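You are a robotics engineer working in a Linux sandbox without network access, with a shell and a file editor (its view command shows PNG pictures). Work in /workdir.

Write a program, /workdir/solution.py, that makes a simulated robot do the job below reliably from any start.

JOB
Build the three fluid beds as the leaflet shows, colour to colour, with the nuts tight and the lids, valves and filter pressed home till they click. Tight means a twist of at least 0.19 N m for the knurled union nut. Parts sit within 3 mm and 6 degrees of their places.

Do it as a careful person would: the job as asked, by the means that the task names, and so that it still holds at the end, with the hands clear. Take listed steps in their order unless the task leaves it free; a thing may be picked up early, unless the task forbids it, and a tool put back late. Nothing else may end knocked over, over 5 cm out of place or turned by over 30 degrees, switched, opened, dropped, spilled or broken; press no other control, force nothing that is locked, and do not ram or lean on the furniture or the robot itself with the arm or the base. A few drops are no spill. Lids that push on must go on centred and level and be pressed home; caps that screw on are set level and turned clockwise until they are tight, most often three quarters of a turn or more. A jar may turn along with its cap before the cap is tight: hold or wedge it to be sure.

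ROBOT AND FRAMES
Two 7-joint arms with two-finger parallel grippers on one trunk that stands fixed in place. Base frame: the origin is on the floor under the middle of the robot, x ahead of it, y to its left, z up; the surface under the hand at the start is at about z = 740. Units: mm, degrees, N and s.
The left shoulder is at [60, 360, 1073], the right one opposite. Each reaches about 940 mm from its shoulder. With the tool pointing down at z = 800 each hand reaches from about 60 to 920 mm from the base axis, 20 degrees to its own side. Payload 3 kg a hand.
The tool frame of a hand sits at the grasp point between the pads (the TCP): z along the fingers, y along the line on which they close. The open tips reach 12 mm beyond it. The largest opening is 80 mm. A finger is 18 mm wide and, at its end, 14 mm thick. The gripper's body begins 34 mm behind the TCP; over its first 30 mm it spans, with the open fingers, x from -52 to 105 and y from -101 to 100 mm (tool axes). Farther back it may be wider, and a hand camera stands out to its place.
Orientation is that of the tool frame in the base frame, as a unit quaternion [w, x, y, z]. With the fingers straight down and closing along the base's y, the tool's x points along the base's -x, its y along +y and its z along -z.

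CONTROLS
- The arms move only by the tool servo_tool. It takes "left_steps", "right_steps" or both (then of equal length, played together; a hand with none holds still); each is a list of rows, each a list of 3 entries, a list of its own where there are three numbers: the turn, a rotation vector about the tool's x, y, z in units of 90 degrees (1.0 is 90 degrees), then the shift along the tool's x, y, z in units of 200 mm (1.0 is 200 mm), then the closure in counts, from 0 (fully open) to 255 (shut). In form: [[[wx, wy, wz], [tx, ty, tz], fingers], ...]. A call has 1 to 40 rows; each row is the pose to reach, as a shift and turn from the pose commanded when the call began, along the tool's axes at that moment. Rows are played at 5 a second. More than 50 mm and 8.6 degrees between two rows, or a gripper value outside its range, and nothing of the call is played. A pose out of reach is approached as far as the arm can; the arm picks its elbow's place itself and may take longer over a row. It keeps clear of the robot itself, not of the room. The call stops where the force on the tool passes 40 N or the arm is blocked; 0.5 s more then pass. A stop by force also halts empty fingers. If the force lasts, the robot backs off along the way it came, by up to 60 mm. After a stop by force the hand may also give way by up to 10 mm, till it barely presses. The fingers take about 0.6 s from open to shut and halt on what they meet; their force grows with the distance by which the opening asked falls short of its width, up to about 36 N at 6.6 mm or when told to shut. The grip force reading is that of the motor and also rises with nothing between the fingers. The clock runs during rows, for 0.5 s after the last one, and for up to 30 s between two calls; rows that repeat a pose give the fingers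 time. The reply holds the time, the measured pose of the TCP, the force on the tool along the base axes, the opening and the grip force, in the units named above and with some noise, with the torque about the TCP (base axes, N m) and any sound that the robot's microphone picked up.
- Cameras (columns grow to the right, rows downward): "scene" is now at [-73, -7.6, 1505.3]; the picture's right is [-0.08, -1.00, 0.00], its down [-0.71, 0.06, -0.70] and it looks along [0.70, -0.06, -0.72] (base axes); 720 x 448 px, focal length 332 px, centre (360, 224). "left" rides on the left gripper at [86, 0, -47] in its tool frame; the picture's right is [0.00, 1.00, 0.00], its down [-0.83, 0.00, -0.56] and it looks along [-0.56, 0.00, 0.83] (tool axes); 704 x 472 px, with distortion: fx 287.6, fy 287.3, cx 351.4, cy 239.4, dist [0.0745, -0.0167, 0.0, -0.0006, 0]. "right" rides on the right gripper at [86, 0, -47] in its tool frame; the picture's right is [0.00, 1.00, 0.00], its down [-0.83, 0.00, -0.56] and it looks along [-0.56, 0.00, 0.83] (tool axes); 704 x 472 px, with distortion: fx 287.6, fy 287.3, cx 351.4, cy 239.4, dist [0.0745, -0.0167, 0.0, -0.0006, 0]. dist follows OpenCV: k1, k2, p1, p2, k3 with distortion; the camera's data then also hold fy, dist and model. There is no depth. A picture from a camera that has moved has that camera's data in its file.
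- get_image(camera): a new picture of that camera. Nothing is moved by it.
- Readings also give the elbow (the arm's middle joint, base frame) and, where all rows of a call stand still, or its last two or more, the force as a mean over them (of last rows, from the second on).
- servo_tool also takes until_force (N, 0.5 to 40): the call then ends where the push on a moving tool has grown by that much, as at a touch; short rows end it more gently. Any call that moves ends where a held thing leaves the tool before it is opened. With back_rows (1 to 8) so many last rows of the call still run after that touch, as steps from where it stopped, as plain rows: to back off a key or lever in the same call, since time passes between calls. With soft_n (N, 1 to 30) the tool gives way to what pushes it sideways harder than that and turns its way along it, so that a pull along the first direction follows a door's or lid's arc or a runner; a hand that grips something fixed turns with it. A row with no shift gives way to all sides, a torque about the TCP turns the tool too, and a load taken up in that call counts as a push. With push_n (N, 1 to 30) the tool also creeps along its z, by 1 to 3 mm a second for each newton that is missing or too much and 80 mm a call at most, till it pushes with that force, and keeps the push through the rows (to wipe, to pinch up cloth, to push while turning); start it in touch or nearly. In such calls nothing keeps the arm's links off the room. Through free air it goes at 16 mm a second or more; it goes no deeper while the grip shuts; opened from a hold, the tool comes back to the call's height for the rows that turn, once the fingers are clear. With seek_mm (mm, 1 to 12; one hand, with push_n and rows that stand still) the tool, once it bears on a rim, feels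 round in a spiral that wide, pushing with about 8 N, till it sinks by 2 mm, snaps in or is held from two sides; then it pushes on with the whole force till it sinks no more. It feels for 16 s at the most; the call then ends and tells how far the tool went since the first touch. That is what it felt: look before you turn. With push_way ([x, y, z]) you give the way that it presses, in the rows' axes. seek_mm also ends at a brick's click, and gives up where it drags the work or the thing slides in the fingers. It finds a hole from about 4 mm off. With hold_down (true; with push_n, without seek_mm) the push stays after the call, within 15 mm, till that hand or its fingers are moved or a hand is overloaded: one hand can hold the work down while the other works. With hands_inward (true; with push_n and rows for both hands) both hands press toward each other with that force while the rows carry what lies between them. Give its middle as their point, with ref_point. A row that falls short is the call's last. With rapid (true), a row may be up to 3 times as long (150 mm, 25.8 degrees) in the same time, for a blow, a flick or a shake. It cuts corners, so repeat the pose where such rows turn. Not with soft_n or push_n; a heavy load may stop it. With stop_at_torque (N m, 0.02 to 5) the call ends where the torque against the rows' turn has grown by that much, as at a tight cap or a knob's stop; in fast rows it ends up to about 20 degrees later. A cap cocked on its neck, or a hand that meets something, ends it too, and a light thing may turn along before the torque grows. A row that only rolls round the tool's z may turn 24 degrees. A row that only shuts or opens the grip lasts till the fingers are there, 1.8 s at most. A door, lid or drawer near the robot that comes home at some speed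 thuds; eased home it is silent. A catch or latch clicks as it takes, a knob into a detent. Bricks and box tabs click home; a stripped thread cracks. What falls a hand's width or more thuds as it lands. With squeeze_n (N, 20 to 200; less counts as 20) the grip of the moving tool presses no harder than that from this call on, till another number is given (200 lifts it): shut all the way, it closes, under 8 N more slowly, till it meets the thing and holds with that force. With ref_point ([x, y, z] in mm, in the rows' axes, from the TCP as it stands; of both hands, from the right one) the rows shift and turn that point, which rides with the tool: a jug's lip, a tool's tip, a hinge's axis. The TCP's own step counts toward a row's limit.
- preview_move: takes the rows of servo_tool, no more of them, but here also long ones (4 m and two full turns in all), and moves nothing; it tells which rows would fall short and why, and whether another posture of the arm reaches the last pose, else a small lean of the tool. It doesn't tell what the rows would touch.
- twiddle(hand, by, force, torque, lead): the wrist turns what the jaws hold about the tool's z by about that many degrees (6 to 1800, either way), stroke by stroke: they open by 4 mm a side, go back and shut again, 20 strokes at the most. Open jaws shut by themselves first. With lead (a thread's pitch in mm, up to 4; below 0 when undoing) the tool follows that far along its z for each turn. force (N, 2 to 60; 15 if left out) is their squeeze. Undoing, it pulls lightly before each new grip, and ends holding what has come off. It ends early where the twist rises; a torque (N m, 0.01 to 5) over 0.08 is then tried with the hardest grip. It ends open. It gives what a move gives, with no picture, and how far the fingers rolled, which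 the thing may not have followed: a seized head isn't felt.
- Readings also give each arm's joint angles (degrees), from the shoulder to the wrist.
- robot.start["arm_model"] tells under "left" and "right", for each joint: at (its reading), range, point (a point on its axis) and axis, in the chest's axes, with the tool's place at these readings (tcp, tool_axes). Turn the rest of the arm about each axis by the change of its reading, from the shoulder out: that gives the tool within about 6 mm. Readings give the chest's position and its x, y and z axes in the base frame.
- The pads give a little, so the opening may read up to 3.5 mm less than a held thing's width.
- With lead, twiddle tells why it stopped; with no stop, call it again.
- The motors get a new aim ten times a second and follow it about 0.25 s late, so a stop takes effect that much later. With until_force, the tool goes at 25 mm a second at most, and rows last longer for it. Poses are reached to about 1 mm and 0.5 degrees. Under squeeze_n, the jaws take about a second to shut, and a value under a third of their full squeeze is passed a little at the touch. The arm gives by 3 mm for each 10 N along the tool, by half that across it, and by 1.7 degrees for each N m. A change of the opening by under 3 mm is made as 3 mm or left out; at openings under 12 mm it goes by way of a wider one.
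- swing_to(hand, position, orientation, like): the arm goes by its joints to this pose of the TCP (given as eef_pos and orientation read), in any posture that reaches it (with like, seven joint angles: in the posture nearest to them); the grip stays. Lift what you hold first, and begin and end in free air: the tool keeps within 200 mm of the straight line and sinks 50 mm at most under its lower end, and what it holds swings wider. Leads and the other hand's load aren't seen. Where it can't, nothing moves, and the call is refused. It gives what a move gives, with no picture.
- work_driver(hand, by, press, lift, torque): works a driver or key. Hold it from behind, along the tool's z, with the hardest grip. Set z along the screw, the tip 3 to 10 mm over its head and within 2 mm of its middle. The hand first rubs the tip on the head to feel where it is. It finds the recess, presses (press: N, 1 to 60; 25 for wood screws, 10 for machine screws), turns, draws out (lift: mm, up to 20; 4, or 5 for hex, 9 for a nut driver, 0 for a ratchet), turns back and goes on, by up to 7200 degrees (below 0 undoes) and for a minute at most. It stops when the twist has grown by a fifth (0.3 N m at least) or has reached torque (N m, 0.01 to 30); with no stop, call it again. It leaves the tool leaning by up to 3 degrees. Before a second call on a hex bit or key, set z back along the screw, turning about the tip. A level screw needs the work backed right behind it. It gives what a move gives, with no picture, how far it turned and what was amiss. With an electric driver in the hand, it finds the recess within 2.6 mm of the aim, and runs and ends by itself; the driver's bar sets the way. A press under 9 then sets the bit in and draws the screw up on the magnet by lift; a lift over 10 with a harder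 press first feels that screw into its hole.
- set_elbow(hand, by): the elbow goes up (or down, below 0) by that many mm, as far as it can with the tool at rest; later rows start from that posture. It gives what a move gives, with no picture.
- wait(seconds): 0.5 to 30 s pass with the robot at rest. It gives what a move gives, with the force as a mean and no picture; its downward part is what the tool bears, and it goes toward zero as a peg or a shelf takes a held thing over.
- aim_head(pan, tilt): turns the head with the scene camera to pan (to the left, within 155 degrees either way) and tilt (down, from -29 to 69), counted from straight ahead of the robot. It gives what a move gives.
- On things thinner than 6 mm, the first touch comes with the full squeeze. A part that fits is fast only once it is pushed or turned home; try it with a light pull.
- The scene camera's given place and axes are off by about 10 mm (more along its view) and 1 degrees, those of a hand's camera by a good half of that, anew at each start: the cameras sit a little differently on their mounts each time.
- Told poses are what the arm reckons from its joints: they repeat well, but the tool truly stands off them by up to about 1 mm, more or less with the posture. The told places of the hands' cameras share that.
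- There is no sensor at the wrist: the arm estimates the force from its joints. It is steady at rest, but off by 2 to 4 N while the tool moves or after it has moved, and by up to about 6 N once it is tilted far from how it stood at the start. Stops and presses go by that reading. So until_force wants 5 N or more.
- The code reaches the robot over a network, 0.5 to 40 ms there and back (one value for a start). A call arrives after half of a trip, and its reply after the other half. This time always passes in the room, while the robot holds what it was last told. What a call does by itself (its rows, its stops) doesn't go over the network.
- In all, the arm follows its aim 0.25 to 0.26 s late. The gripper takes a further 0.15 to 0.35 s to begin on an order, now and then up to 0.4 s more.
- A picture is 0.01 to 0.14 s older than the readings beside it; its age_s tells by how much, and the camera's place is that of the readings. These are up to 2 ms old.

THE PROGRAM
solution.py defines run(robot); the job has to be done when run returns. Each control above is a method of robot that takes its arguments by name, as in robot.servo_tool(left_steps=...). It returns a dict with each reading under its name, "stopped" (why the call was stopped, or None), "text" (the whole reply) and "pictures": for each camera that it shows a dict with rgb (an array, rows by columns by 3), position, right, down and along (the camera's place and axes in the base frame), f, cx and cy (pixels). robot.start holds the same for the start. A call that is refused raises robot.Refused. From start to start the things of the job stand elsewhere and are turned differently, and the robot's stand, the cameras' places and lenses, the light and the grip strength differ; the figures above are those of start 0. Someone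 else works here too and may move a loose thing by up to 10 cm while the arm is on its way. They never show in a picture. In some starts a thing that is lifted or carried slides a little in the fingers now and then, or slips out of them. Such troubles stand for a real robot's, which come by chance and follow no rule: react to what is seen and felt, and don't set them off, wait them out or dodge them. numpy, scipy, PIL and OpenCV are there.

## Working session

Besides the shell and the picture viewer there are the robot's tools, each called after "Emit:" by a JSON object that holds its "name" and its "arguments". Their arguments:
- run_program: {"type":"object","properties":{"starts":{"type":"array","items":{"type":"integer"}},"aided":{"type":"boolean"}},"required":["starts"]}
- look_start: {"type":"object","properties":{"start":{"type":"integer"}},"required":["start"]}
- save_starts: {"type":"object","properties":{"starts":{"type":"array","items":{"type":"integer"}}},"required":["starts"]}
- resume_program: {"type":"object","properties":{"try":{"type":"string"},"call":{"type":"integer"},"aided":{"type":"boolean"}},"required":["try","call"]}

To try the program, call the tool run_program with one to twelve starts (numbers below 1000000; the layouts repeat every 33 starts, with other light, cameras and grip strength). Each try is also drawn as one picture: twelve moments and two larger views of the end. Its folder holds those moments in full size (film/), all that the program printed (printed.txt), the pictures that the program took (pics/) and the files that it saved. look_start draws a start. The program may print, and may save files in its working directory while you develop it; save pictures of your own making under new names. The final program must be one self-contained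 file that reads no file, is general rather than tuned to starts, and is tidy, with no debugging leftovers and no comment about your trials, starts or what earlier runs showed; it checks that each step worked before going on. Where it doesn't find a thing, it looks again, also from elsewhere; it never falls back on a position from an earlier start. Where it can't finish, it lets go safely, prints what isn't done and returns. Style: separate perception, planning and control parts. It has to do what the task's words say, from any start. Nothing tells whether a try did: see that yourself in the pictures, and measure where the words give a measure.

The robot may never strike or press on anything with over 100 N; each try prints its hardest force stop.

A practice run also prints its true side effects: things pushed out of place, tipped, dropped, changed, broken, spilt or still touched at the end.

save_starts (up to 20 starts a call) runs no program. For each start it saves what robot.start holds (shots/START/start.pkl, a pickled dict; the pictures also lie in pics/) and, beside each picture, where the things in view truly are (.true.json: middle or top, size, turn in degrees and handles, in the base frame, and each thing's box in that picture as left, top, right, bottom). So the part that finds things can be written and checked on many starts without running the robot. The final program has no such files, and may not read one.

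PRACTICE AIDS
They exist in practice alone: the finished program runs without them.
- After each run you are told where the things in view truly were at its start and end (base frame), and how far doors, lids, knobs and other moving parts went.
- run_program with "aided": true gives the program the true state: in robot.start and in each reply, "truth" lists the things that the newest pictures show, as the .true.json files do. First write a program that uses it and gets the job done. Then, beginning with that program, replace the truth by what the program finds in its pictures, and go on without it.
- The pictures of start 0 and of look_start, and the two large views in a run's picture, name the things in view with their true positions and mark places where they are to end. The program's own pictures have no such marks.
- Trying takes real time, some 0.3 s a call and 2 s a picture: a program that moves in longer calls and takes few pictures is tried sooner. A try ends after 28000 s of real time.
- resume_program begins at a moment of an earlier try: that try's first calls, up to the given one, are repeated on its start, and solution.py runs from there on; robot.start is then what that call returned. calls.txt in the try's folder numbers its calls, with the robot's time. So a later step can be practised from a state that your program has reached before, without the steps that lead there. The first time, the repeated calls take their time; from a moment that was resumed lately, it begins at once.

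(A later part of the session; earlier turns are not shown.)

```bash
cd /workdir; cat dev/src/e_parts.py
```

```text
# ======================================================================================
# Perception: the parts and what else is on the table
# ======================================================================================

# How a part shows in a map of its key colour: height, inner and outer radius, weight of the surround.
SPOTS = {"lid": (15, 0, 22, 0.8), "tube": (33, 0, 22, 0), "nut": (15, 20, 30, 0.8), "disc": (7, 0, 22, 0.8),
         "filter": (15, 0, 28, 0), "valve": (7, 0, 8, 0.8), "ring": (7, 16, 23, 0.8)}
FAIR_MERIT, SURE_MERIT = 0.47, 0.62


def vantage(sight, slanting):
    """How well a camera sees along this line: the nearer and steeper the better, but a tube's band needs a slant."""
    height, aside = sight[..., 2], np.hypot(sight[..., 0], sight[..., 1])
    return 300 * (np.minimum(height, 2 * aside) if slanting else height) / (height ** 2 + aside ** 2)


class Map:
    """A patch of the table seen from above."""

    def __init__(self, low, high, cell):
        self.low, self.cell = np.array(low[:2], float), cell
        xs, ys = (np.arange(low[i], high[i], cell) for i in range(2))
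        self.points = np.stack(np.broadcast_arrays(xs[:, None], ys[None], 0.0), -1)

    def index(self, points):
        cells = np.clip(np.rint((points[..., :2] - self.low) / self.cell), 0, np.array(self.points.shape[:2]) - 1)
        return cells[..., 0].astype(int), cells[..., 1].astype(int)

    def blend(self, views, heights, images_of, manifold, slanting=False):
        """Means of several images of each view over a surface, in favour of the views with the best vantage."""
        points = self.points + np.multiply.outer(heights, UP)
        total, weights = 0.0, 1e-3
        for view in views:
            pixels, sight = view.project(points), view.place - points
            seen = view.lookup(view.clear, pixels) > 0
            seen[seen] = ~manifold.hides(points[seen], view.place)
            weight = seen * vantage(sight, slanting) ** 3
            total = total + weight * np.array([view.lookup(image, pixels) for image in images_of(view)])
            weights = weights + weight
        return (total / weights).astype(np.float32)


def unhidden(view, points, screens):
    return view.sees(points) & ~np.any([screen.hides(points, view.place) for screen in screens], 0)


def colour_match(view, body, screens, shifts=np.zeros((1, 3))):
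    """How well the part's colours fill its shape and end at its outline, for each shift of it.

    Also gives how fully the part and its key colour show, from 0 to 1.
    """
    sight = unit(body.centre - view.place)
    u, v = Body("", body.centre, sight).across()
    steps = np.linspace(-1, 1, 37) * (max(body.extent(way) for way in (u, v, -u, -v)) + 5)
    rays = unit(body.centre - view.place + steps[:, None, None] * u + steps[None, :, None] * v)
    depth, layer = body.hits(view.place, rays)
    solid = np.isfinite(depth)
    points = view.place + rays * np.where(solid, depth, np.linalg.norm(body.centre - view.place))[..., None]
    shown, pixels = unhidden(view, points, screens), view.project(points)
    halo = shown & ~solid & (cv2.dilate(solid.astype(np.uint8), np.ones((5, 5), np.uint8)) > 0)
    moves = (view.project(body.centre + shifts) - view.project(body.centre))[:, None]
    total, key, weights, share = np.zeros(len(shifts)), np.zeros(len(shifts)), 1e-9, 0.0
    for colour in {entry[4] for entry in body.layers}:
        patch = shown & np.isin(layer, [i for i, entry in enumerate(body.layers) if entry[4] == colour])
        if patch.any() and halo.any():
            image, weight = likeness(view, body.paint(colour)), np.sqrt(patch.sum())
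            inside, outside = (view.lookup(image, pixels[area] + moves).mean(1, dtype=float)
                               for area in (patch, halo))
            total, weights = total + weight * (inside - outside), weights + weight
            if colour == KEY_COLOUR[body.kind]:
                key, share = inside - outside, min((shown & solid).sum() / solid.sum(), 7 * patch.sum() / solid.sum())
    return np.minimum(total / weights, 3 * key), float(share)


def mean_match(views, body, screens, shifts=np.zeros((1, 3))):
    matches, shares = zip(*(colour_match(view, body, screens, shifts) for view in views))
    return np.dot(shares, matches) / max(sum(shares), 0.3)


def fit_body(views, body, screens, slack, reaches=(5, 3, 2, 2)):
    """Lays a part's outline on the pictures' edges.

    `slack` is how far it may be off sideways, in height and in tilt. Gives the fitted part, and for
    each point of its outline that shows, the clarity of the nearest edge and its distance in pixels.
    """
    start = body
    weight = 1 / np.r_[slack[0], slack[0], slack[1], np.radians([slack[2]] * 2)] ** 2
    for reach in reaches:
        found, pivots = [np.zeros((0, 7))], np.array(body.across())
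        for view in views:
            points, tangents = body.outline(view.place, 1.2 if body.radius < 15 else 2.5)
            shown = unhidden(view, points, screens)
            if shown.any():
                offset, gain, clarity = view.find_edges(points[shown], tangents[shown], reach)
                tilting = np.cross(points[shown] - body.centre, gain) @ pivots.T
                found.append(np.column_stack([gain, tilting, offset, clarity]))
        rows, (offsets, clarity) = np.vstack(found)[:, :5], np.vstack(found).T[5:]
        if len(rows) < 15:
            return body, np.zeros(1), np.zeros(1)
        trust = np.sqrt(clarity)
        step = robust_step(rows * trust[:, None], offsets * trust, 0.3 * reach * (trust + 1e-6), weight,
                           np.r_[start.centre - body.centre, pivots @ np.cross(body.axis, start.axis)])
        body = replace(body, centre=body.centre + step[:3],
                       axis=Rotation.from_rotvec(step[3:] @ pivots).apply(body.axis))
    return body, clarity, np.abs(offsets - rows @ step)


def resting_axes(kind, propped):
    """The ways in which a part can point when it rests freely, or propped on other things."""
    two_sided = kind in ("disc", "ring")
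    axes = [UP] if two_sided else [UP, -UP]
    if propped or not two_sided:
        axes += [direction(azimuth, LYING_SLOPE.get(kind, 0.0)) for azimuth in range(0, 360, 20)]
    if propped:
        axes += [direction(azimuth, sign * slope) for sign in (1, -1)[:2 - two_sided]
                 for slope, step in ((18, 20), (37, 24), (56, 30), (73, 60)) for azimuth in range(0, 360, step)]
    return axes


def key_offset(kind):
    """Where along its axis a part shows its key colour."""
    return float(np.mean([layer[:2] for layer in SHAPES[kind] if layer[4] == KEY_COLOUR[kind]]))


def best_views(views, point, screens, slanting):
    """The three nearest views that show the place round this point, steeply or at a slant."""
    probes = circle(point, 18, 8)[0]

    def worth(view):
        return unhidden(view, probes, screens).mean() ** 2 * vantage(view.place - point, slanting)

    return sorted((view for view in views if worth(view) > 0), key=worth, reverse=True)[:3]


def colour_spots(patch, image, kind):
    """Places where a blended colour map looks like this kind of part, the likeliest first."""
    _, inner, outer, contrast = SPOTS[kind]
    steps = np.arange(-18, 19) * patch.cell
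    radial = np.hypot(steps[:, None], steps[None])
    core = (radial >= inner) & (radial <= outer)
    around = ~core & (radial < outer + 8)
    response = cv2.filter2D(image, -1, core / core.sum() - contrast * around / around.sum())
    response = cv2.GaussianBlur(response, (0, 0), 0.5 if contrast else 3.0)
    peaks = np.argwhere((response >= maximum_filter(response, 13)) & (response > 0.03))
    return [patch.points[i, j] for i, j in sorted(peaks, key=lambda ij: -response[tuple(ij)])]


def refine(views, body, screens):
    """Fits a part that rests near the given pose; gives it and its merit from 0 to 1."""
    body, clarity, misses = fit_body(views, body, screens, (20.0, 1.0, 3.0 if body.tilt < 5 else 15.0))
    on_edges = np.mean((clarity > 0) & (misses < 1))
    return body, float(np.sqrt(on_edges * max(mean_match(views, body, screens)[0], 0.25 * on_edges)))


def merit_of(fit):
    return fit[1]


def settled(body, eye, floor):
    """The part as it would rest on this floor and look the same from the eye, if that is near its pose."""
    lying = direction(heading(body.axis), LYING_SLOPE.get(body.kind, 0.0))
    resting = replace(body, axis=max((UP, -UP, lying), key=lambda axis: axis @ body.axis)).resting_on(floor)
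    if angle_between(resting.axis, body.axis) > 8:
        resting = body.resting_on(floor)
    rise, sight = resting.centre[2] - body.centre[2], eye - body.centre
    return replace(resting, centre=body.centre + sight * rise / sight[2]) if -2.5 < rise < 6 else body


def best_fit(view, guesses, screens, slack):
    """Fits guesses at a part's pose to one close view, in favour of the first; None if the part isn't there."""
    fits = []
    for guess in guesses:
        body, clarity, misses = fit_body([view], guess, screens, slack, (8, 6, 4, 3, 2, 2))
        match = mean_match([view], body, screens)[0]
        if match > 0.1 and np.mean((clarity > 0) & (misses < 1)) > 0.35:
            fits.append((np.mean(clarity * np.exp(-misses ** 2)) * match * (1.12 if guess is guesses[0] else 1), body))
    return max(fits, key=lambda fit: fit[0], default=(0, None))[1]


def find_held(view, held, pose):
    """How a part sits in the tool's frame, and whether it has slid or swung there."""
    pads, slides = np.array([0.0, 0.0, 6.0]), grid_points(range(-8, 9, 2), [0], range(-4, 19, 2))
    guesses = []
    for swing in range(-40, 41, 10):
        pivot = turn([0, 1, 0], swing)
        swung = held.carried(pads - pivot @ pads, pivot)
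        match = colour_match(view, swung.carried(*pose), [], slides @ pose[1].T)[0]
        match -= 0.005 * np.linalg.norm(slides, axis=1)
        guesses.append((match.max(), replace(swung, centre=swung.centre + slides[match.argmax()])))
    sight = unit(held.centre - CAMERA_PLACE)
    guesses = [held] + [replace(body, centre=body.centre + depth * sight) for depth in (-4, 0, 4)
                        for _, body in sorted(guesses, key=lambda guess: -guess[0])[:3]]
    seen = best_fit(view, [body.carried(*pose) for body in guesses], [], (1.0, 1.0, 3.0))
    if seen is None:
        return held, False
    seen = seen.held_by(*pose)
    seen.axis = centred(seen).axis
    depth = (seen.centre - held.centre) @ sight
    slid = np.linalg.norm((seen.centre - held.centre - depth * sight)[::2]) > 4 or angle_between(seen.axis, held.axis) > 11
    if not slid:  # One picture tells little of the depth and the swing, so changes in them count for less.
        seen.centre += ((0.25 if held.kind == "valve" else 0.5) * np.clip(depth, -3, 3) - depth) * sight
        seen.axis = unit(seen.axis + 4 * held.axis)
    return seen, slid


def find_seated(view, seat, manifold):
    """The part in a seat, which may stand too high or cocked there; None if the seat is empty."""
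    place = manifold.frame.to_base(seat.centre)
    if seat.kind == "ring":  # A socket's rim looks much like a ring, but doesn't hide the disc's edge.
        edge = circle(place - 4 * UP, 19.5, 60)[0]
        dark = view.lookup(likeness(view, "black"), view.project(edge[unhidden(view, edge, [manifold])]))
        if dark.sum() <= 0.7 * len(dark):
            return None
    guesses = [replace(seat, centre=place + rise * UP) for rise in (0, 3, 6, 9, 12, 16, 20)]
    return best_fit(view, guesses, [manifold], (0.1, 5.0, 3.0))


def find_rack(views, manifold):
    """The valve rack, told from the table's wood by its row of holes; None if it isn't there."""
    frame = Frame(at_height(manifold.frame.origin, manifold.table + RACK_HEIGHT), manifold.frame.yaw)
    pattern = np.array([[0, y, 0] for y in RACK_HOLE_Y])
    for span, cell, yaws in ((360, 2.5, np.arange(-90, 90, 3)), (5, 0.5, np.arange(-3, 3.1, 0.25))):
        patch = Map(frame.origin - span - 90, frame.origin + span + 90, max(cell, 1.0))
        _, blue, light = patch.blend(views, frame.origin[2], hues, manifold)
        size = round(10 / patch.cell)
        rim = cv2.circle(np.zeros((2 * size + 1,) * 2, np.uint8), (size, size), size, 1)
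        holes = np.clip(cv2.erode(light, rim) - light, 0, 0.5) * (cv2.dilate(blue, rim) < 0.12)
        holes = cv2.GaussianBlur(holes, (0, 0), 3 / patch.cell)

        def score(origins, rotation):
            return holes[patch.index(origins + pattern @ rotation.T)].mean(1)

        frame, merit = best_frame(score, frame.origin, (span, span), cell, frame.yaw + yaws)
    return Block(frame, RACK_X, RACK_Y) if merit > 0.15 else None


class Clutter:
    """All else on the table, such as the leaflet: the space through which no view sees bare wood."""

    CELL, LEVELS = 4.0, np.arange(0.0, 290.0, 12.0)

    def __init__(self, views, low, high, table, known):
        self.patch, self.table = Map(low, high, self.CELL), table
        self.ground = self.patch.points + table * UP
        free = self._empty(views, self.ground).astype(np.uint8)
        top = cv2.fillConvexPoly(np.zeros_like(free), cv2.convexHull(cv2.findNonZero(free)), 1)
        self.to_edge = distance_transform_edt(np.pad(top, 1))[1:-1, 1:-1] * self.CELL
        unknown = np.min([solid.distance(self.ground) for solid in known], 0) > 8
        self.heights = ((free == 0) & unknown & (self.to_edge > 40)) * self.LEVELS[-1]
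        self.carve(views)

    @staticmethod
    def _empty(views, points):
        for view in views:
            if "bare" not in view.cache:
                wood = cv2.erode((likeness(view, "wood") > 0.4) * view.clear, np.ones((7, 7)))
                view.cache["bare"] = cv2.dilate(wood, np.ones((5, 5))) > 0
        return np.any([view.lookup(view.cache["bare"], view.project(points)) & (points[..., 2] < view.place[2] - 40)
                       for view in views], 0)

    def carve(self, views, parts=()):
        """Takes away what these views show to be empty, and what has turned out to be these parts."""
        for part in parts:
            self.heights[part.distance(self.ground) < 8] = 0
        self.heights *= binary_opening(self.heights > 0, np.ones((2, 2)))
        for height in self.LEVELS[:-1]:
            taller = self.heights > height
            self.heights[taller] = np.where(self._empty(views, self.ground[taller] + height * UP),
                                            height, self.heights[taller])
        cells = [cv2.distanceTransform((self.heights < height).astype(np.uint8), cv2.DIST_L2, 5)
                 for height in self.LEVELS[1:]]
        self.field = np.clip(np.stack(cells, -1) - 1, 0, 100) * self.CELL

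    def distance(self, points):
        above = np.maximum(points[..., 2:] - self.table - self.LEVELS[1:], 0)
        return np.hypot(self.field[self.patch.index(points)], above).min(-1)

    def surrounds(self, place):
        """Whether a place lies on something large, as the leaflet's pictures of the parts do."""
        return np.mean(self.heights[self.patch.index(circle(place, 45, 24)[0])] > 0) > 0.6

    def wall(self, frame):
        """The wall that runs a little beyond the table's left edge."""
        edge = frame.from_base(self.ground[self.to_edge > 0])[:, 1].max()
        return Block(Frame(at_height(frame.origin, 2500), frame.yaw), (-2000, 2000), (edge + 32, edge + 1000))


class Finder:
    """Looks for loose parts in a few views, among the things that are known to be on the bench."""

    def __init__(self, bench, views, side, known):
        self.bench, self.views, self.known = bench, views, list(known)
        self.manifold, self.floor_at = bench.manifold(side), partial(bench.floor_at, side=side)

    def screens(self, place):
        return [self.manifold] + [part for part in self.known if flat_distance(part.centre, place) < 110]

    def top_at(self, points):
        top = self.floor_at(points)
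        for body in self.manifold.bodies + self.known:
            over = np.linalg.norm((points - body.centre)[..., :2], axis=-1) < body.radius - 3
            top = np.maximum(top, over * body.top)
        return top

    def resting_heights(self, body, shifts, propped):
        """Heights at which a part may rest, for each shift of it."""
        if propped:
            points = body.rim_points() + shifts[:, None]
            on_top = body.centre[2] + (self.top_at(points) - points[..., 2]).max(1)
            return [on_top, np.maximum(on_top - 8, self.manifold.table + body.extent(-UP))]
        on_floor = self.floor_at(body.centre + shifts) + body.extent(-UP)
        return [on_floor] + [on_floor - STUB_LENGTH] * (body.kind in ("valve", "filter") and body.tilt == 0)

    def examine(self, kind, colour, spot, propped):
        """The pose of a part that best explains a spot of colour, and its merit."""
        screens = self.screens(spot)
        point = at_height(spot, (self.top_at if propped else self.floor_at)(spot) + 8)
        views = best_views(self.views, point, screens, slanting=kind == "tube")
        if all(np.linalg.norm(view.place - point) > 430 for view in views):
            return None, 0.0
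        steps = np.linspace(-1, 1, 15) * (28 if kind == "tube" or propped else 14)
        shifts, nudges = grid_points(steps, steps, [0]), grid_points(range(-4, 5), range(-4, 5), [0])
        guesses = []
        for axis in resting_axes(kind, propped):
            body = Body(kind, point - key_offset(kind) * axis, axis, colour)
            for heights in self.resting_heights(body, shifts, propped):
                centres = at_height(body.centre, 0) + shifts + heights[:, None] * UP
                middle = at_height(body.centre, heights.max())
                best = centres[mean_match(views, replace(body, centre=middle), screens, centres - middle).argmax()]
                match = mean_match(views, replace(body, centre=best), screens, nudges)
                guesses.append((match.max(), replace(body, centre=best + nudges[match.argmax()])))
        guesses.sort(key=lambda guess: -guess[0])
        best = max((refine(views, body, screens) for _, body in guesses[:10 if propped else 2]), key=merit_of)
        return refine(views, best[0], screens) if propped else best

    def is_taken(self, kind, place, propped):
        """Whether something else is known to be at this place. A ring can hold a small part."""
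        if self.bench.clutter.surrounds(place):
            return True
        if propped:
            fitted = [replace(body, centre=self.manifold.frame.to_base(body.centre)) for body in self.bench.fitted]
            return any(flat_distance(place, other.centre) < 9 for other in self.known + fitted if other.kind == kind)
        return any(flat_distance(place, other.centre) < 0.8 * other.radius + 8
                   for other in self.known + self.manifold.bodies
                   if other.kind == kind or "ring" not in (kind, other.kind) or other.radius > 23)

    def colour_maps(self, patch, names):
        maps = {}
        for height in {SPOTS[kind][0] for kind, _ in names}:
            level = [(kind, colour) for kind, colour in names if SPOTS[kind][0] == height]
            colours = [colour or KEY_COLOUR[kind] for kind, colour in level]
            maps.update(zip(level, patch.blend(self.views, self.floor_at(patch.points) + height,
                                               lambda view: [likeness(view, colour) for colour in colours],
                                               self.manifold, slanting=level[0][0] == "tube")))
        return maps

    def find(self, wanted, propped):
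        """Adds the wanted parts, counted by (kind, colour), to those known as far as they are found; gives them all."""
        patch = Map(self.bench.low, self.bench.high, 3.0)
        maps = self.colour_maps(patch, wanted)
        for kind, colour in sorted(wanted, key=lambda name: list(SPOTS).index(name[0])):
            count, fair = wanted[kind, colour], []
            spots = [spot for spot in colour_spots(patch, maps[kind, colour], kind)
                     if not self.is_taken(kind, spot, propped)]
            for spot in spots[:count + (5 if propped else 8)]:
                body, merit = self.examine(kind, colour, spot, propped)
                if merit > FAIR_MERIT + 0.08 * propped and not self.is_taken(kind, body.centre, propped):
                    rivals = [fit for fit in fair if flat_distance(body.centre, fit[0].centre) < 16]
                    fair = [fit for fit in fair if fit not in rivals] + [max(rivals + [(body, merit)], key=merit_of)]
                if sum(merit > SURE_MERIT + 0.08 * propped for _, merit in fair) >= count:
                    break
            self.known += [body for body, _ in sorted(fair, key=merit_of)[-count:]]
        return self.known


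class Bench:
    """What is known of the table. Each arm has its own frame for the manifold, since each errs in its own way."""

    EXTENT = np.array([[-380.0, -660.0, 0.0], [400.0, 580.0, 0.0]])

    def __init__(self, frames, seats, views):
        self.frames, self.seats = frames, seats
        self.fitted, self.loose, self.lost = [], [], []
        manifold = self.manifold()
        self.low, self.high = manifold.frame.origin + self.EXTENT
        self.rack = find_rack(views, manifold)
        self.clutter = Clutter(views, self.low, self.high, manifold.table, self.blocks())
        self.wall = self.clutter.wall(manifold.frame)
        self.search(views)

    def manifold(self, side=None, fitted=None):
        frames = [self.frames[side]] if side else list(self.frames.values())
        frame = Frame(np.mean([f.origin for f in frames], 0), float(np.mean([f.yaw for f in frames])))
        return Manifold(frame, self.fitted if fitted is None else fitted)

    def blocks(self, side=None):
        return [self.manifold(side).plate] + ([self.rack] if self.rack else [])

    def fixtures(self, side, fitted=None):
        return self.blocks(side) + self.manifold(side, fitted).bodies + [self.clutter, self.wall]

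    def floor_at(self, points, side=None):
        floor = np.full(np.shape(points)[:-1], self.manifold(side).table)
        for block in self.blocks(side):
            floor = np.where(block.beyond(points) < 0, block.frame.origin[2], floor)
        return floor

    def open_seats(self):
        return [seat for seat in self.seats if not any(
            body.kind == seat.kind and flat_distance(body.centre, seat.centre) < 1 for body in self.fitted)]

    def missing(self):
        return (Counter((seat.kind, seat.colour) for seat in self.seats)
                - Counter((body.kind, body.colour) for body in self.fitted + self.loose))

    def lose(self, part):
        """Gives up what was believed about a part, but for the place at which to look for it."""
        self.loose = [other for other in self.loose if other is not part]
        self.lost.append(part)

    def search(self, views, side=None, propped=False):
        """Gives up the parts that are no longer in their places, and looks for all that are missing."""
        for part in self.loose:
            if self.is_gone(part, views[-1], self.manifold(side)):
                self.lose(part)
        if self.missing():
            self.loose = Finder(self, views, side, self.loose).find(self.missing(), propped)
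            self.clutter.carve([], self.loose)

    def is_gone(self, part, view, manifold):
        if np.linalg.norm(part.centre - view.place) > 380 or not view.sees(part.centre):
            return False
        screens = [manifold] + [other for other in self.loose if other is not part]
        match, share = colour_match(view, part, screens, grid_points([-2, 0, 2], [-2, 0, 2], [0]))
        return share > 0.6 and match.max() < 0.12

    def measure(self, part, views, side):
        """Brings a part's pose up to date from close views; raises Trouble if it isn't there."""
        self.search(views[-1:], side)
        if part in self.loose:
            finder = Finder(self, views, side, [other for other in self.loose if other is not part])
            screens, shifts = finder.screens(part.centre), grid_points(range(-10, 11), range(-10, 11), [0])
            moved = replace(part, centre=part.centre + shifts[mean_match(views, part, screens, shifts).argmax()])
            better, merit = max((refine(views, guess, screens) for guess in (part, moved)), key=merit_of)
            if merit < 0.72 and len(views) > 1:
                other = finder.examine(part.kind, part.colour, part.centre + key_offset(part.kind) * part.axis, True)
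                better, merit = other if merit_of(other) > max(merit, FAIR_MERIT) + 0.08 else (better, merit)
            if merit > 0.36:
                better = settled(better, views[-1].place, finder.floor_at(better.centre))
                part.centre, part.axis = better.centre, better.axis
                return
            self.lose(part)
        raise Trouble(f"the {part} is no longer where it was")
```

```bash
cd /workdir; sed -n 66,130p dev/src/i_job.py; cat dev/src/h_arm.py; cat dev/src/zz_debug.py
```

```text
    def look_down(self, side, target, distance=190.0, yaw=0.0, lean=-20.0):
        self.use(side)
        self.go(*self.planner.overlook(side, target, distance, yaw, lean))
        return self.arm.look()

    # ---------------------------------------------------------------- finding things

    def survey(self):
        for arm in self.arms.values():
            self.park(arm)
        rough = self.find_manifold()
        frames, views = {}, []
        for side in ("right", "left"):
            frames[side], close_views = self.calibrate_hand(self.use(side), rough)
            views += close_views
            for x, y in SURVEY_SPOTS[side]:
                views.append(self.look_from_high(frames[side].to_base([x, y, -PLATE_HEIGHT]), 300, 0, -20))
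        seats = plan_seats(collar_colours(close_views, frames["left"]))
        self.bench = Bench(frames, seats, views)
        self.planner = Planner(self.bench, {side: arm.reach for side, arm in self.arms.items()})
        self.find_missing()

    def find_manifold(self):
        for pan, tilt in ((0, 47), (-20, 42), (20, 52)):
            self.robot.aim_head(pan=pan, tilt=tilt)
            frame = spot_manifold(View(self.robot.get_image(camera="scene")["pictures"]["scene"]))
            if frame:
                return frame
        raise Trouble("the manifold is not to be seen")

    def look_from_high(self, target, distance, yaw, lean):
        poses = [view_pose(target, distance, yaw, lean + more) for more in range(0, 55, 5)]
        self.arm.follow([next((pose for pose in poses if self.arm.reach.allows(*pose, 8)), poses[-1])], rest=2)
        return self.arm.look()

    def calibrate_hand(self, arm, frame):
        views, holes = [], []
        for spin in (0, -15, 15):
            for yaw, lean, distance in CALIBRATION_VIEWS:
                view = self.look_from_high(frame.to_base([-35, -20, 0]), distance,
                                           frame.yaw + arm.reach.sign * (yaw + spin), lean)
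                pixels = find_holes(view, frame, *((30, 2) if views else (60, 8)))
                if pixels is not None:
                    frame = frame if views else frame_from_holes(view, pixels, frame.origin[2])
                    views, holes = views + [view], holes + [pixels]
            if len(views) >= 4:
                fitted, mount, quality = calibrate(views, holes, frame)
                if quality > 0.65:
                    arm.mount = mount
                    return fitted, views
                views, holes = [], []
        raise Trouble(f"the {arm.side} camera can't make out the manifold")

    def find_missing(self, near=None):
        """Looks for parts that aren't accounted for: round one place first, then all over the table."""
        bench = self.bench
        if near is not None and bench.missing():
            self.look_round(self.arm.side, [(near, 0, -20), (near, -70, 12), (near, 35, 12)])
            self.find_in_seats(near)
        for (shift, yaw), side in product(((-40, -50), (20, -140)), sorted(self.arms, key=self.arm.side.__ne__)):
            self.look_round(side, [(bench.frames[side].to_base([x + shift, y, 0]), yaw, -10)
                                   for x, y in SURVEY_SPOTS[side]])
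        if bench.missing():
            raise Trouble("can't find: " + ", ".join(f"{colour} {kind}".strip() for kind, colour in bench.missing()))
# ======================================================================================
# Control
# ======================================================================================

class Arm:
    """One arm with its jaws and camera."""

    def __init__(self, robot, side):
        self.robot, self.side = robot, side
        self.reach = Reach(robot.start, side)
        self.mount = np.zeros(6)
        self.clicked = False
        self._take(robot.start)
        self._aim_at_reading()
        self.opening = self.width

    @property
    def pose(self):
        return self.position, self.rotation

    @property
    def holding(self):
        return self.opening == 0 and self.width > 3

    def _take(self, reply):
        w, x, y, z = reply[self.side + "_orientation"]
        self.position = np.array(reply[self.side + "_eef_pos"], float)
        self.rotation = Rotation.from_quat([x, y, z, w]).as_matrix()
        self.force = np.array(reply[self.side + "_contact_force"], float)
        self.moment = np.array(reply[self.side + "_moment"], float)
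        self.joints = np.array(reply[self.side + "_joint angles"], float)
        self.width = float(reply[self.side + "_width"])
        self.clicked |= bool(re.search(r"heard:.*(snap|click)", reply["text"]))

    def _aim_at_reading(self):
        self.aim, self.aim_rotation = self.position.copy(), self.rotation.copy()

    def _play(self, rows, **options):
        """Plays rows of (position, rotation, opening) in one call; gives why it stopped, or None."""
        steps = [[(Rotation.from_matrix(self.aim_rotation.T @ rotation).as_rotvec() / (np.pi / 2)).tolist(),
                  (self.aim_rotation.T @ (position - self.aim) / 200).tolist(),
                  int(np.clip(round(255 * (1 - opening / 80)), 0, 255))] for position, rotation, opening in rows]
        try:
            reply = self.robot.servo_tool(**{self.side + "_steps": steps}, **options)
        except self.robot.Refused as refusal:
            raise Trouble(f"a move was refused: {refusal}") from refusal
        self._take(reply)
        self.aim, self.aim_rotation, self.opening = rows[-1]
        stopped = reply["stopped"] or ("out of reach" if "out of reach" in reply["text"] else None)
        if stopped or np.linalg.norm(self.position - self.aim) > 3 + 0.6 * np.linalg.norm(self.force):
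            self._aim_at_reading()
        return stopped

    def follow(self, waypoints, pace=35.0, rest=0, **options):
        """Goes straight from waypoint to waypoint, `pace` mm a row; gives why it stopped, or None."""
        poses = [(self.aim, self.aim_rotation)]
        for waypoint in waypoints:
            poses += self.reach.between(poses[-1], waypoint, pace, 8.0)
        rows = [(*pose, self.opening) for pose in poses[1:] + poses[-1:] * rest]
        while rows:
            count = 1
            while count < min(40, len(rows)) and np.trace(self.aim_rotation.T @ rows[count][1]) > -0.9:
                count += 1
            stopped = self._play(rows[:count], **options)
            if stopped:
                return stopped
            rows = rows[count:]
        return None

    def travel(self, waypoints, **options):
        """A move that is expected to meet nothing."""
        stopped = self.follow(waypoints, **options)
        if stopped:
            raise Trouble(f"the {self.side} arm was stopped: {stopped}")

    def shift(self, by, **options):
        self.travel([(self.aim + by, self.aim_rotation)], **options)

    def settle(self, position, rotation, tolerance=(0.35, 0.35, 1.5)):
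        """Goes to a pose and corrects what the arm's friction leaves over."""
        for gain in (1.0, 0.6, 0.6):
            error = position - self.position
            twist = Rotation.from_matrix(rotation @ self.rotation.T).as_rotvec()
            if np.all(np.abs(error) < tolerance) and np.degrees(np.linalg.norm(twist)) < 0.7:
                return
            self.travel([(self.aim + gain * error, Rotation.from_rotvec(gain * twist).as_matrix() @ self.aim_rotation)],
                        pace=12.0, rest=2)

    def lower(self, z, pace=3.0, force=7.0):
        """Goes straight down to z or to a touch; tells how far above z it ended."""
        goal = self.aim + (z - self.position[2]) * UP
        self.follow([(goal, self.aim_rotation)], pace=pace, rest=1, until_force=force)
        return self.position[2] - z

    def press(self, force, lowest):
        """Bears straight down harder and harder, till the force (less after a click) or a height is reached."""
        start = self.position
        for _ in range(16):
            missing = force * (0.7 if self.clicked else 1) - self.force[2]
            step = at_height(0.8 * (start - self.position), -np.clip(missing / 4, 1.5, 4))
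            if missing < 0 or self.position[2] < lowest or self.follow([(self.aim + step, self.aim_rotation)], 2.0, 1):
                break
        self.relax()

    def relax(self):
        """Takes the push off without moving the tool much."""
        self.follow([(at_height(self.aim, max(self.aim[2], self.position[2])), self.aim_rotation)], pace=5.0)

    def jaws(self, opening, then=()):
        """Sets the opening, and then goes through any poses that are given."""
        if abs(opening - self.opening) > 0.5 or then:
            here = self.aim, self.aim_rotation
            self._play([(*pose, min(opening, 80.0)) for pose in [here] + (list(then) or [here])])

    def shut(self, squeeze=200):
        self._play([(self.aim, self.aim_rotation, 0.0)] * 2, squeeze_n=squeeze)

    def twist(self, arc, axis_point, limit):
        """Turns what is gripped clockwise along an arc, up to a torque; gives the torque about the upright axis."""
        def torque():
            return (self.moment + np.cross(self.position - axis_point, self.force) / 1000)[2]

        before, width = torque(), self.width
        stopped = self._play([(*pose, self.opening) for pose in arc], stop_at_torque=limit)
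        if stopped and not re.search("torque|left the tool", stopped):
            raise Trouble(f"the {self.side} arm was stopped: {stopped}")
        return limit if stopped or self.width < width - 6 else min(torque() - before, limit)

    def take_posture(self, position, rotation):
        """Goes by the joints to a nearby pose in free air, and has the elbow well placed there."""
        x, y, z, w = Rotation.from_matrix(rotation).as_quat().tolist()
        try:
            self._take(self.robot.swing_to(hand=self.side, position=position.tolist(), orientation=[w, x, y, z],
                                           like=self.reach.posture(position, rotation)[0].tolist()))
        except self.robot.Refused:
            return
        self._aim_at_reading()

    def look(self):
        picture = self.robot.get_image(camera=self.side)["pictures"][self.side]
        return View(picture, self.mount, (*self.pose, self.width))


# ---- dev only: logging, records, checkpoints
import pickle as _pk, time as _tm, traceback as _tb, copy as _cp
np.set_printoptions(precision=1, suppress=True, linewidth=200)
_NAME={'disc':'porous disc','ring':'sealing ring','tube':'powder tube','nut':'knurled union nut','lid':'dust lid','valve':'needle valve','filter':'air filter'}
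class _D: n=0; log=None; truth=[]; recs=[]; depth=0; job=None; clock=0; tag=''; t0=_tm.time(); troubles=0; subject=None; strokes=0
def _L(*a): print(f'{_D.n:4d} {_D.clock:6.0f}',' '*_D.depth,*a,file=_D.log,flush=True)
class _Rob:
    def __init__(s,r): s.r=r; s.start=r.start; s.Refused=r.Refused
    def __getattr__(s,name):
        def f(**kw):
            _D.n+=1
            if _tm.time()-_D.t0>_CAP*60: raise SystemError('time cap')
            try: out=getattr(s.r,name)(**kw)
            except s.r.Refused as e: _L('REFUSED',name,e); raise
            _D.clock=out.get('clock',_D.clock)
            if name=='get_image': _D.truth=out.get('truth') or []; _D.pic=out['pictures'][kw['camera']]
            else:
                sd='left' if 'left_steps' in kw else 'right' if 'right_steps' in kw else kw.get('hand')
                if sd:
                    ex=[l for l in out['text'].split('\n') if 'heard' in l or 'reach' in l]
                    _L('  .',name[:5],sd[0],len(kw.get(sd+'_steps',[])),*[k[:7] for k in kw if k in('until_force','stop_at_torque')],np.array(out[sd+'_eef_pos']),'F',np.array(out[sd+'_contact_force']),'Mz',out[sd+'_moment'][2],'w',out[sd+'_width'],'q',np.array(out[sd+'_joint angles']).round().astype(int),'STOP '+out['stopped'] if out['stopped'] else '',*[e[-150:] for e in ex])
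            return out
        return f
def _true(b):
    c=[t for t in _D.truth if t['name']==_NAME[b.kind]]
    if not c: return ''
    t=min(c,key=lambda t:np.linalg.norm(b.centre-t['centre'])); return f"true {t['centre']} tilt {t.get('tilt')} err {b.centre-t['centre']}"
def _show(x): return f'{x} {x.centre} t{x.tilt:.0f} h{heading(x.axis):.0f}' if isinstance(x,Body) else str(x) if isinstance(x,(str,np.ndarray,float,int)) else ''
def _wrap(cls,name,after=None):
    f=getattr(cls,name)
    def g(self,*a,**k):
        _L(name,*map(_show,a)); _D.depth+=1; old=_D.tag
        _D.tag=name
        if name in('inspect','take'): _D.subject=a[0]
        try:
            r=f(self,*a,**k)
            if after: after(self,r,*a)
            return r
        except Trouble as e:
            if not getattr(e,'seen',0):
                _L('TROUBLE',e); e.seen=1; _D.troubles+=1
                if _D.troubles>_MAXT: raise SystemError('too many troubles')
            raise
        finally: _D.depth-=1; _D.tag=old
    setattr(cls,name,g)
def _state(j): return dict(n=_D.n,bench=j.bench,tight=j.tight,side=j.arm.side,arms={s:{k:v for k,v in a.__dict__.items() if k!='robot'} for s,a in j.arms.items()})
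def _ckpt(j,*a):
    f=j.bench.clutter.field; j.bench.clutter.field=None
    _pk.dump(_plain(_state(j)),open(f'ck{_D.n}.pkl','wb')); j.bench.clutter.field=f; _L('CKPT',len(j.bench.fitted),len(j.tight))
def _plain(x,memo=None):
    memo={} if memo is None else memo
    if isinstance(x,(Body,Frame,Block,Bench,Clutter,Map,Reach)):
        if id(x) not in memo: memo[id(x)]={'__c':type(x).__name__,**{k:_plain(v,memo) for k,v in x.__dict__.items()}}
        return memo[id(x)]
    if isinstance(x,dict): return {k:_plain(v,memo) for k,v in x.items()}
    if isinstance(x,list): return [_plain(v,memo) for v in x]
    return x
def _rich(x,memo=None):
    memo={} if memo is None else memo
    if isinstance(x,dict) and '__c' in x:
        if id(x) not in memo: o=memo[id(x)]=object.__new__(globals()[x['__c']]); o.__dict__.update({k:_rich(v,memo) for k,v in x.items() if k!='__c'})
        return memo[id(x)]
    if isinstance(x,dict): return {k:_rich(v,memo) for k,v in x.items()}
    if isinstance(x,list): return [_rich(v,memo) for v in x]
    return x
_look=Arm.look
def _look2(self):
    v=_look(self); j=_D.job; b=j.bench
    r=_plain(dict(n=_D.n,tag=_D.tag,side=self.side,pic={**_D.pic,'rgb':cv2.imencode('.png',v.rgb)[1]},mount=self.mount,tool=v.tool,truth=_D.truth,held=j.held,subject=_D.subject,frame=b and b.frames[self.side],fitted=b and b.fitted,loose=b and b.loose))
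    _pk.dump(r,open(f'v{_D.n:04d}.pkl','wb')); _L('  look',_D.tag); return v
Arm.look=_look2
for _n in 'survey find_missing take put_down set_aside fit insert check tighten tamp'.split():
    if hasattr(Job,_n): _wrap(Job,_n)
_wrap(Job,'persist',_ckpt)
_wrap(Job,'grip',lambda j,r,p,g:_L('held',_show(j.held),g.side,'yaw',round(tool_yaw(g.rotation)),'lean',round(np.degrees(np.arcsin(-g.rotation[2,0]))),'open',round(g.opening)))
_wrap(Job,'line_up',lambda j,r,s:_L('lined aim',j.held.carried(*r[:2]).centre,'nominal',j.bench.frames[j.arm.side].to_base(s.centre),'depth %.1f'%r[2]))
_fh=find_held
def find_held(v,h,pose):
    r=_fh(v,h,pose); _L('inhand',h,h.centre,'->',*((r.centre,'swing %.1f'%angle_between(h.axis,r.axis),'tilt %.1f'%r.carried(*pose).tilt,_true(r.carried(*pose))) if r else ('NONE',_true(h.carried(*pose))))); return r
_wrap(Job,'inspect',lambda j,r,b:_L('seen',_show(r[0]),'rise %.1f'%r[1],_true(r[0])))
_tw=Arm.twist
def _tw2(self,arc,ax,lim):
    r=_tw(self,arc,ax,lim); _D.strokes+=1; t=''
    if _PEEK and _D.strokes%_PEEK==0:
        self.robot.get_image(camera=self.side); c=[t for t in _D.truth if t['name']==_NAME['nut'] and flat_distance(t['centre'],ax)<20]
        t=c and (c[0]['centre'],c[0]['yaw'],c[0]['tilt'])
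    _L('twist %.2f'%r,t); return r
Arm.twist=_tw2
_wrap(Bench,'measure',lambda b,r,p,*a:_L('->',_show(p),_true(p)))
_run=run; _init=Job.__init__
def _init2(self,robot): _D.job=self; _init(self,robot)
Job.__init__=_init2
def run(robot):
    _D.log=open('log.txt','w'); t0=_tm.time(); c0=_tm.process_time(); rob=_Rob(robot)
    try:
        if _RESUME:
            st=_rich(_pk.load(open(_RESUME,'rb'))); _D.n=st['n']
            def init(j,robot):
                _D.job=j; j.robot=robot; j.arms={}
                for s,d in st['arms'].items(): a=j.arms[s]=object.__new__(Arm); a.__dict__.update(d); a.robot=robot; a.joints=getattr(a,'joints',a.reach.posture(*a.pose)[0])
                j.arm=j.arms[st['side']]; j.held=None; j.bench=st['bench']; j.tight=st['tight']; j.bench.clutter.carve([]); j.bench.wall=j.bench.clutter.wall(j.bench.manifold().frame)
                j.planner=Planner(j.bench,{s:a.reach for s,a in j.arms.items()})
            Job.__init__=init; Job.survey=lambda j:None
        if _UNTIL:
            bs=Job.build_step; ks=list(HEIGHTS)
            def step(j,kind):
                if ks.index(kind)>ks.index(_UNTIL): raise SystemError('until')
                bs(j,kind)
            Job.build_step=step
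        _run(rob)
    except Exception: _L(_tb.format_exc()); print(_tb.format_exc()[-500:])
    finally: print('real',round(_tm.time()-t0),'cpu',round(_tm.process_time()-c0))
```

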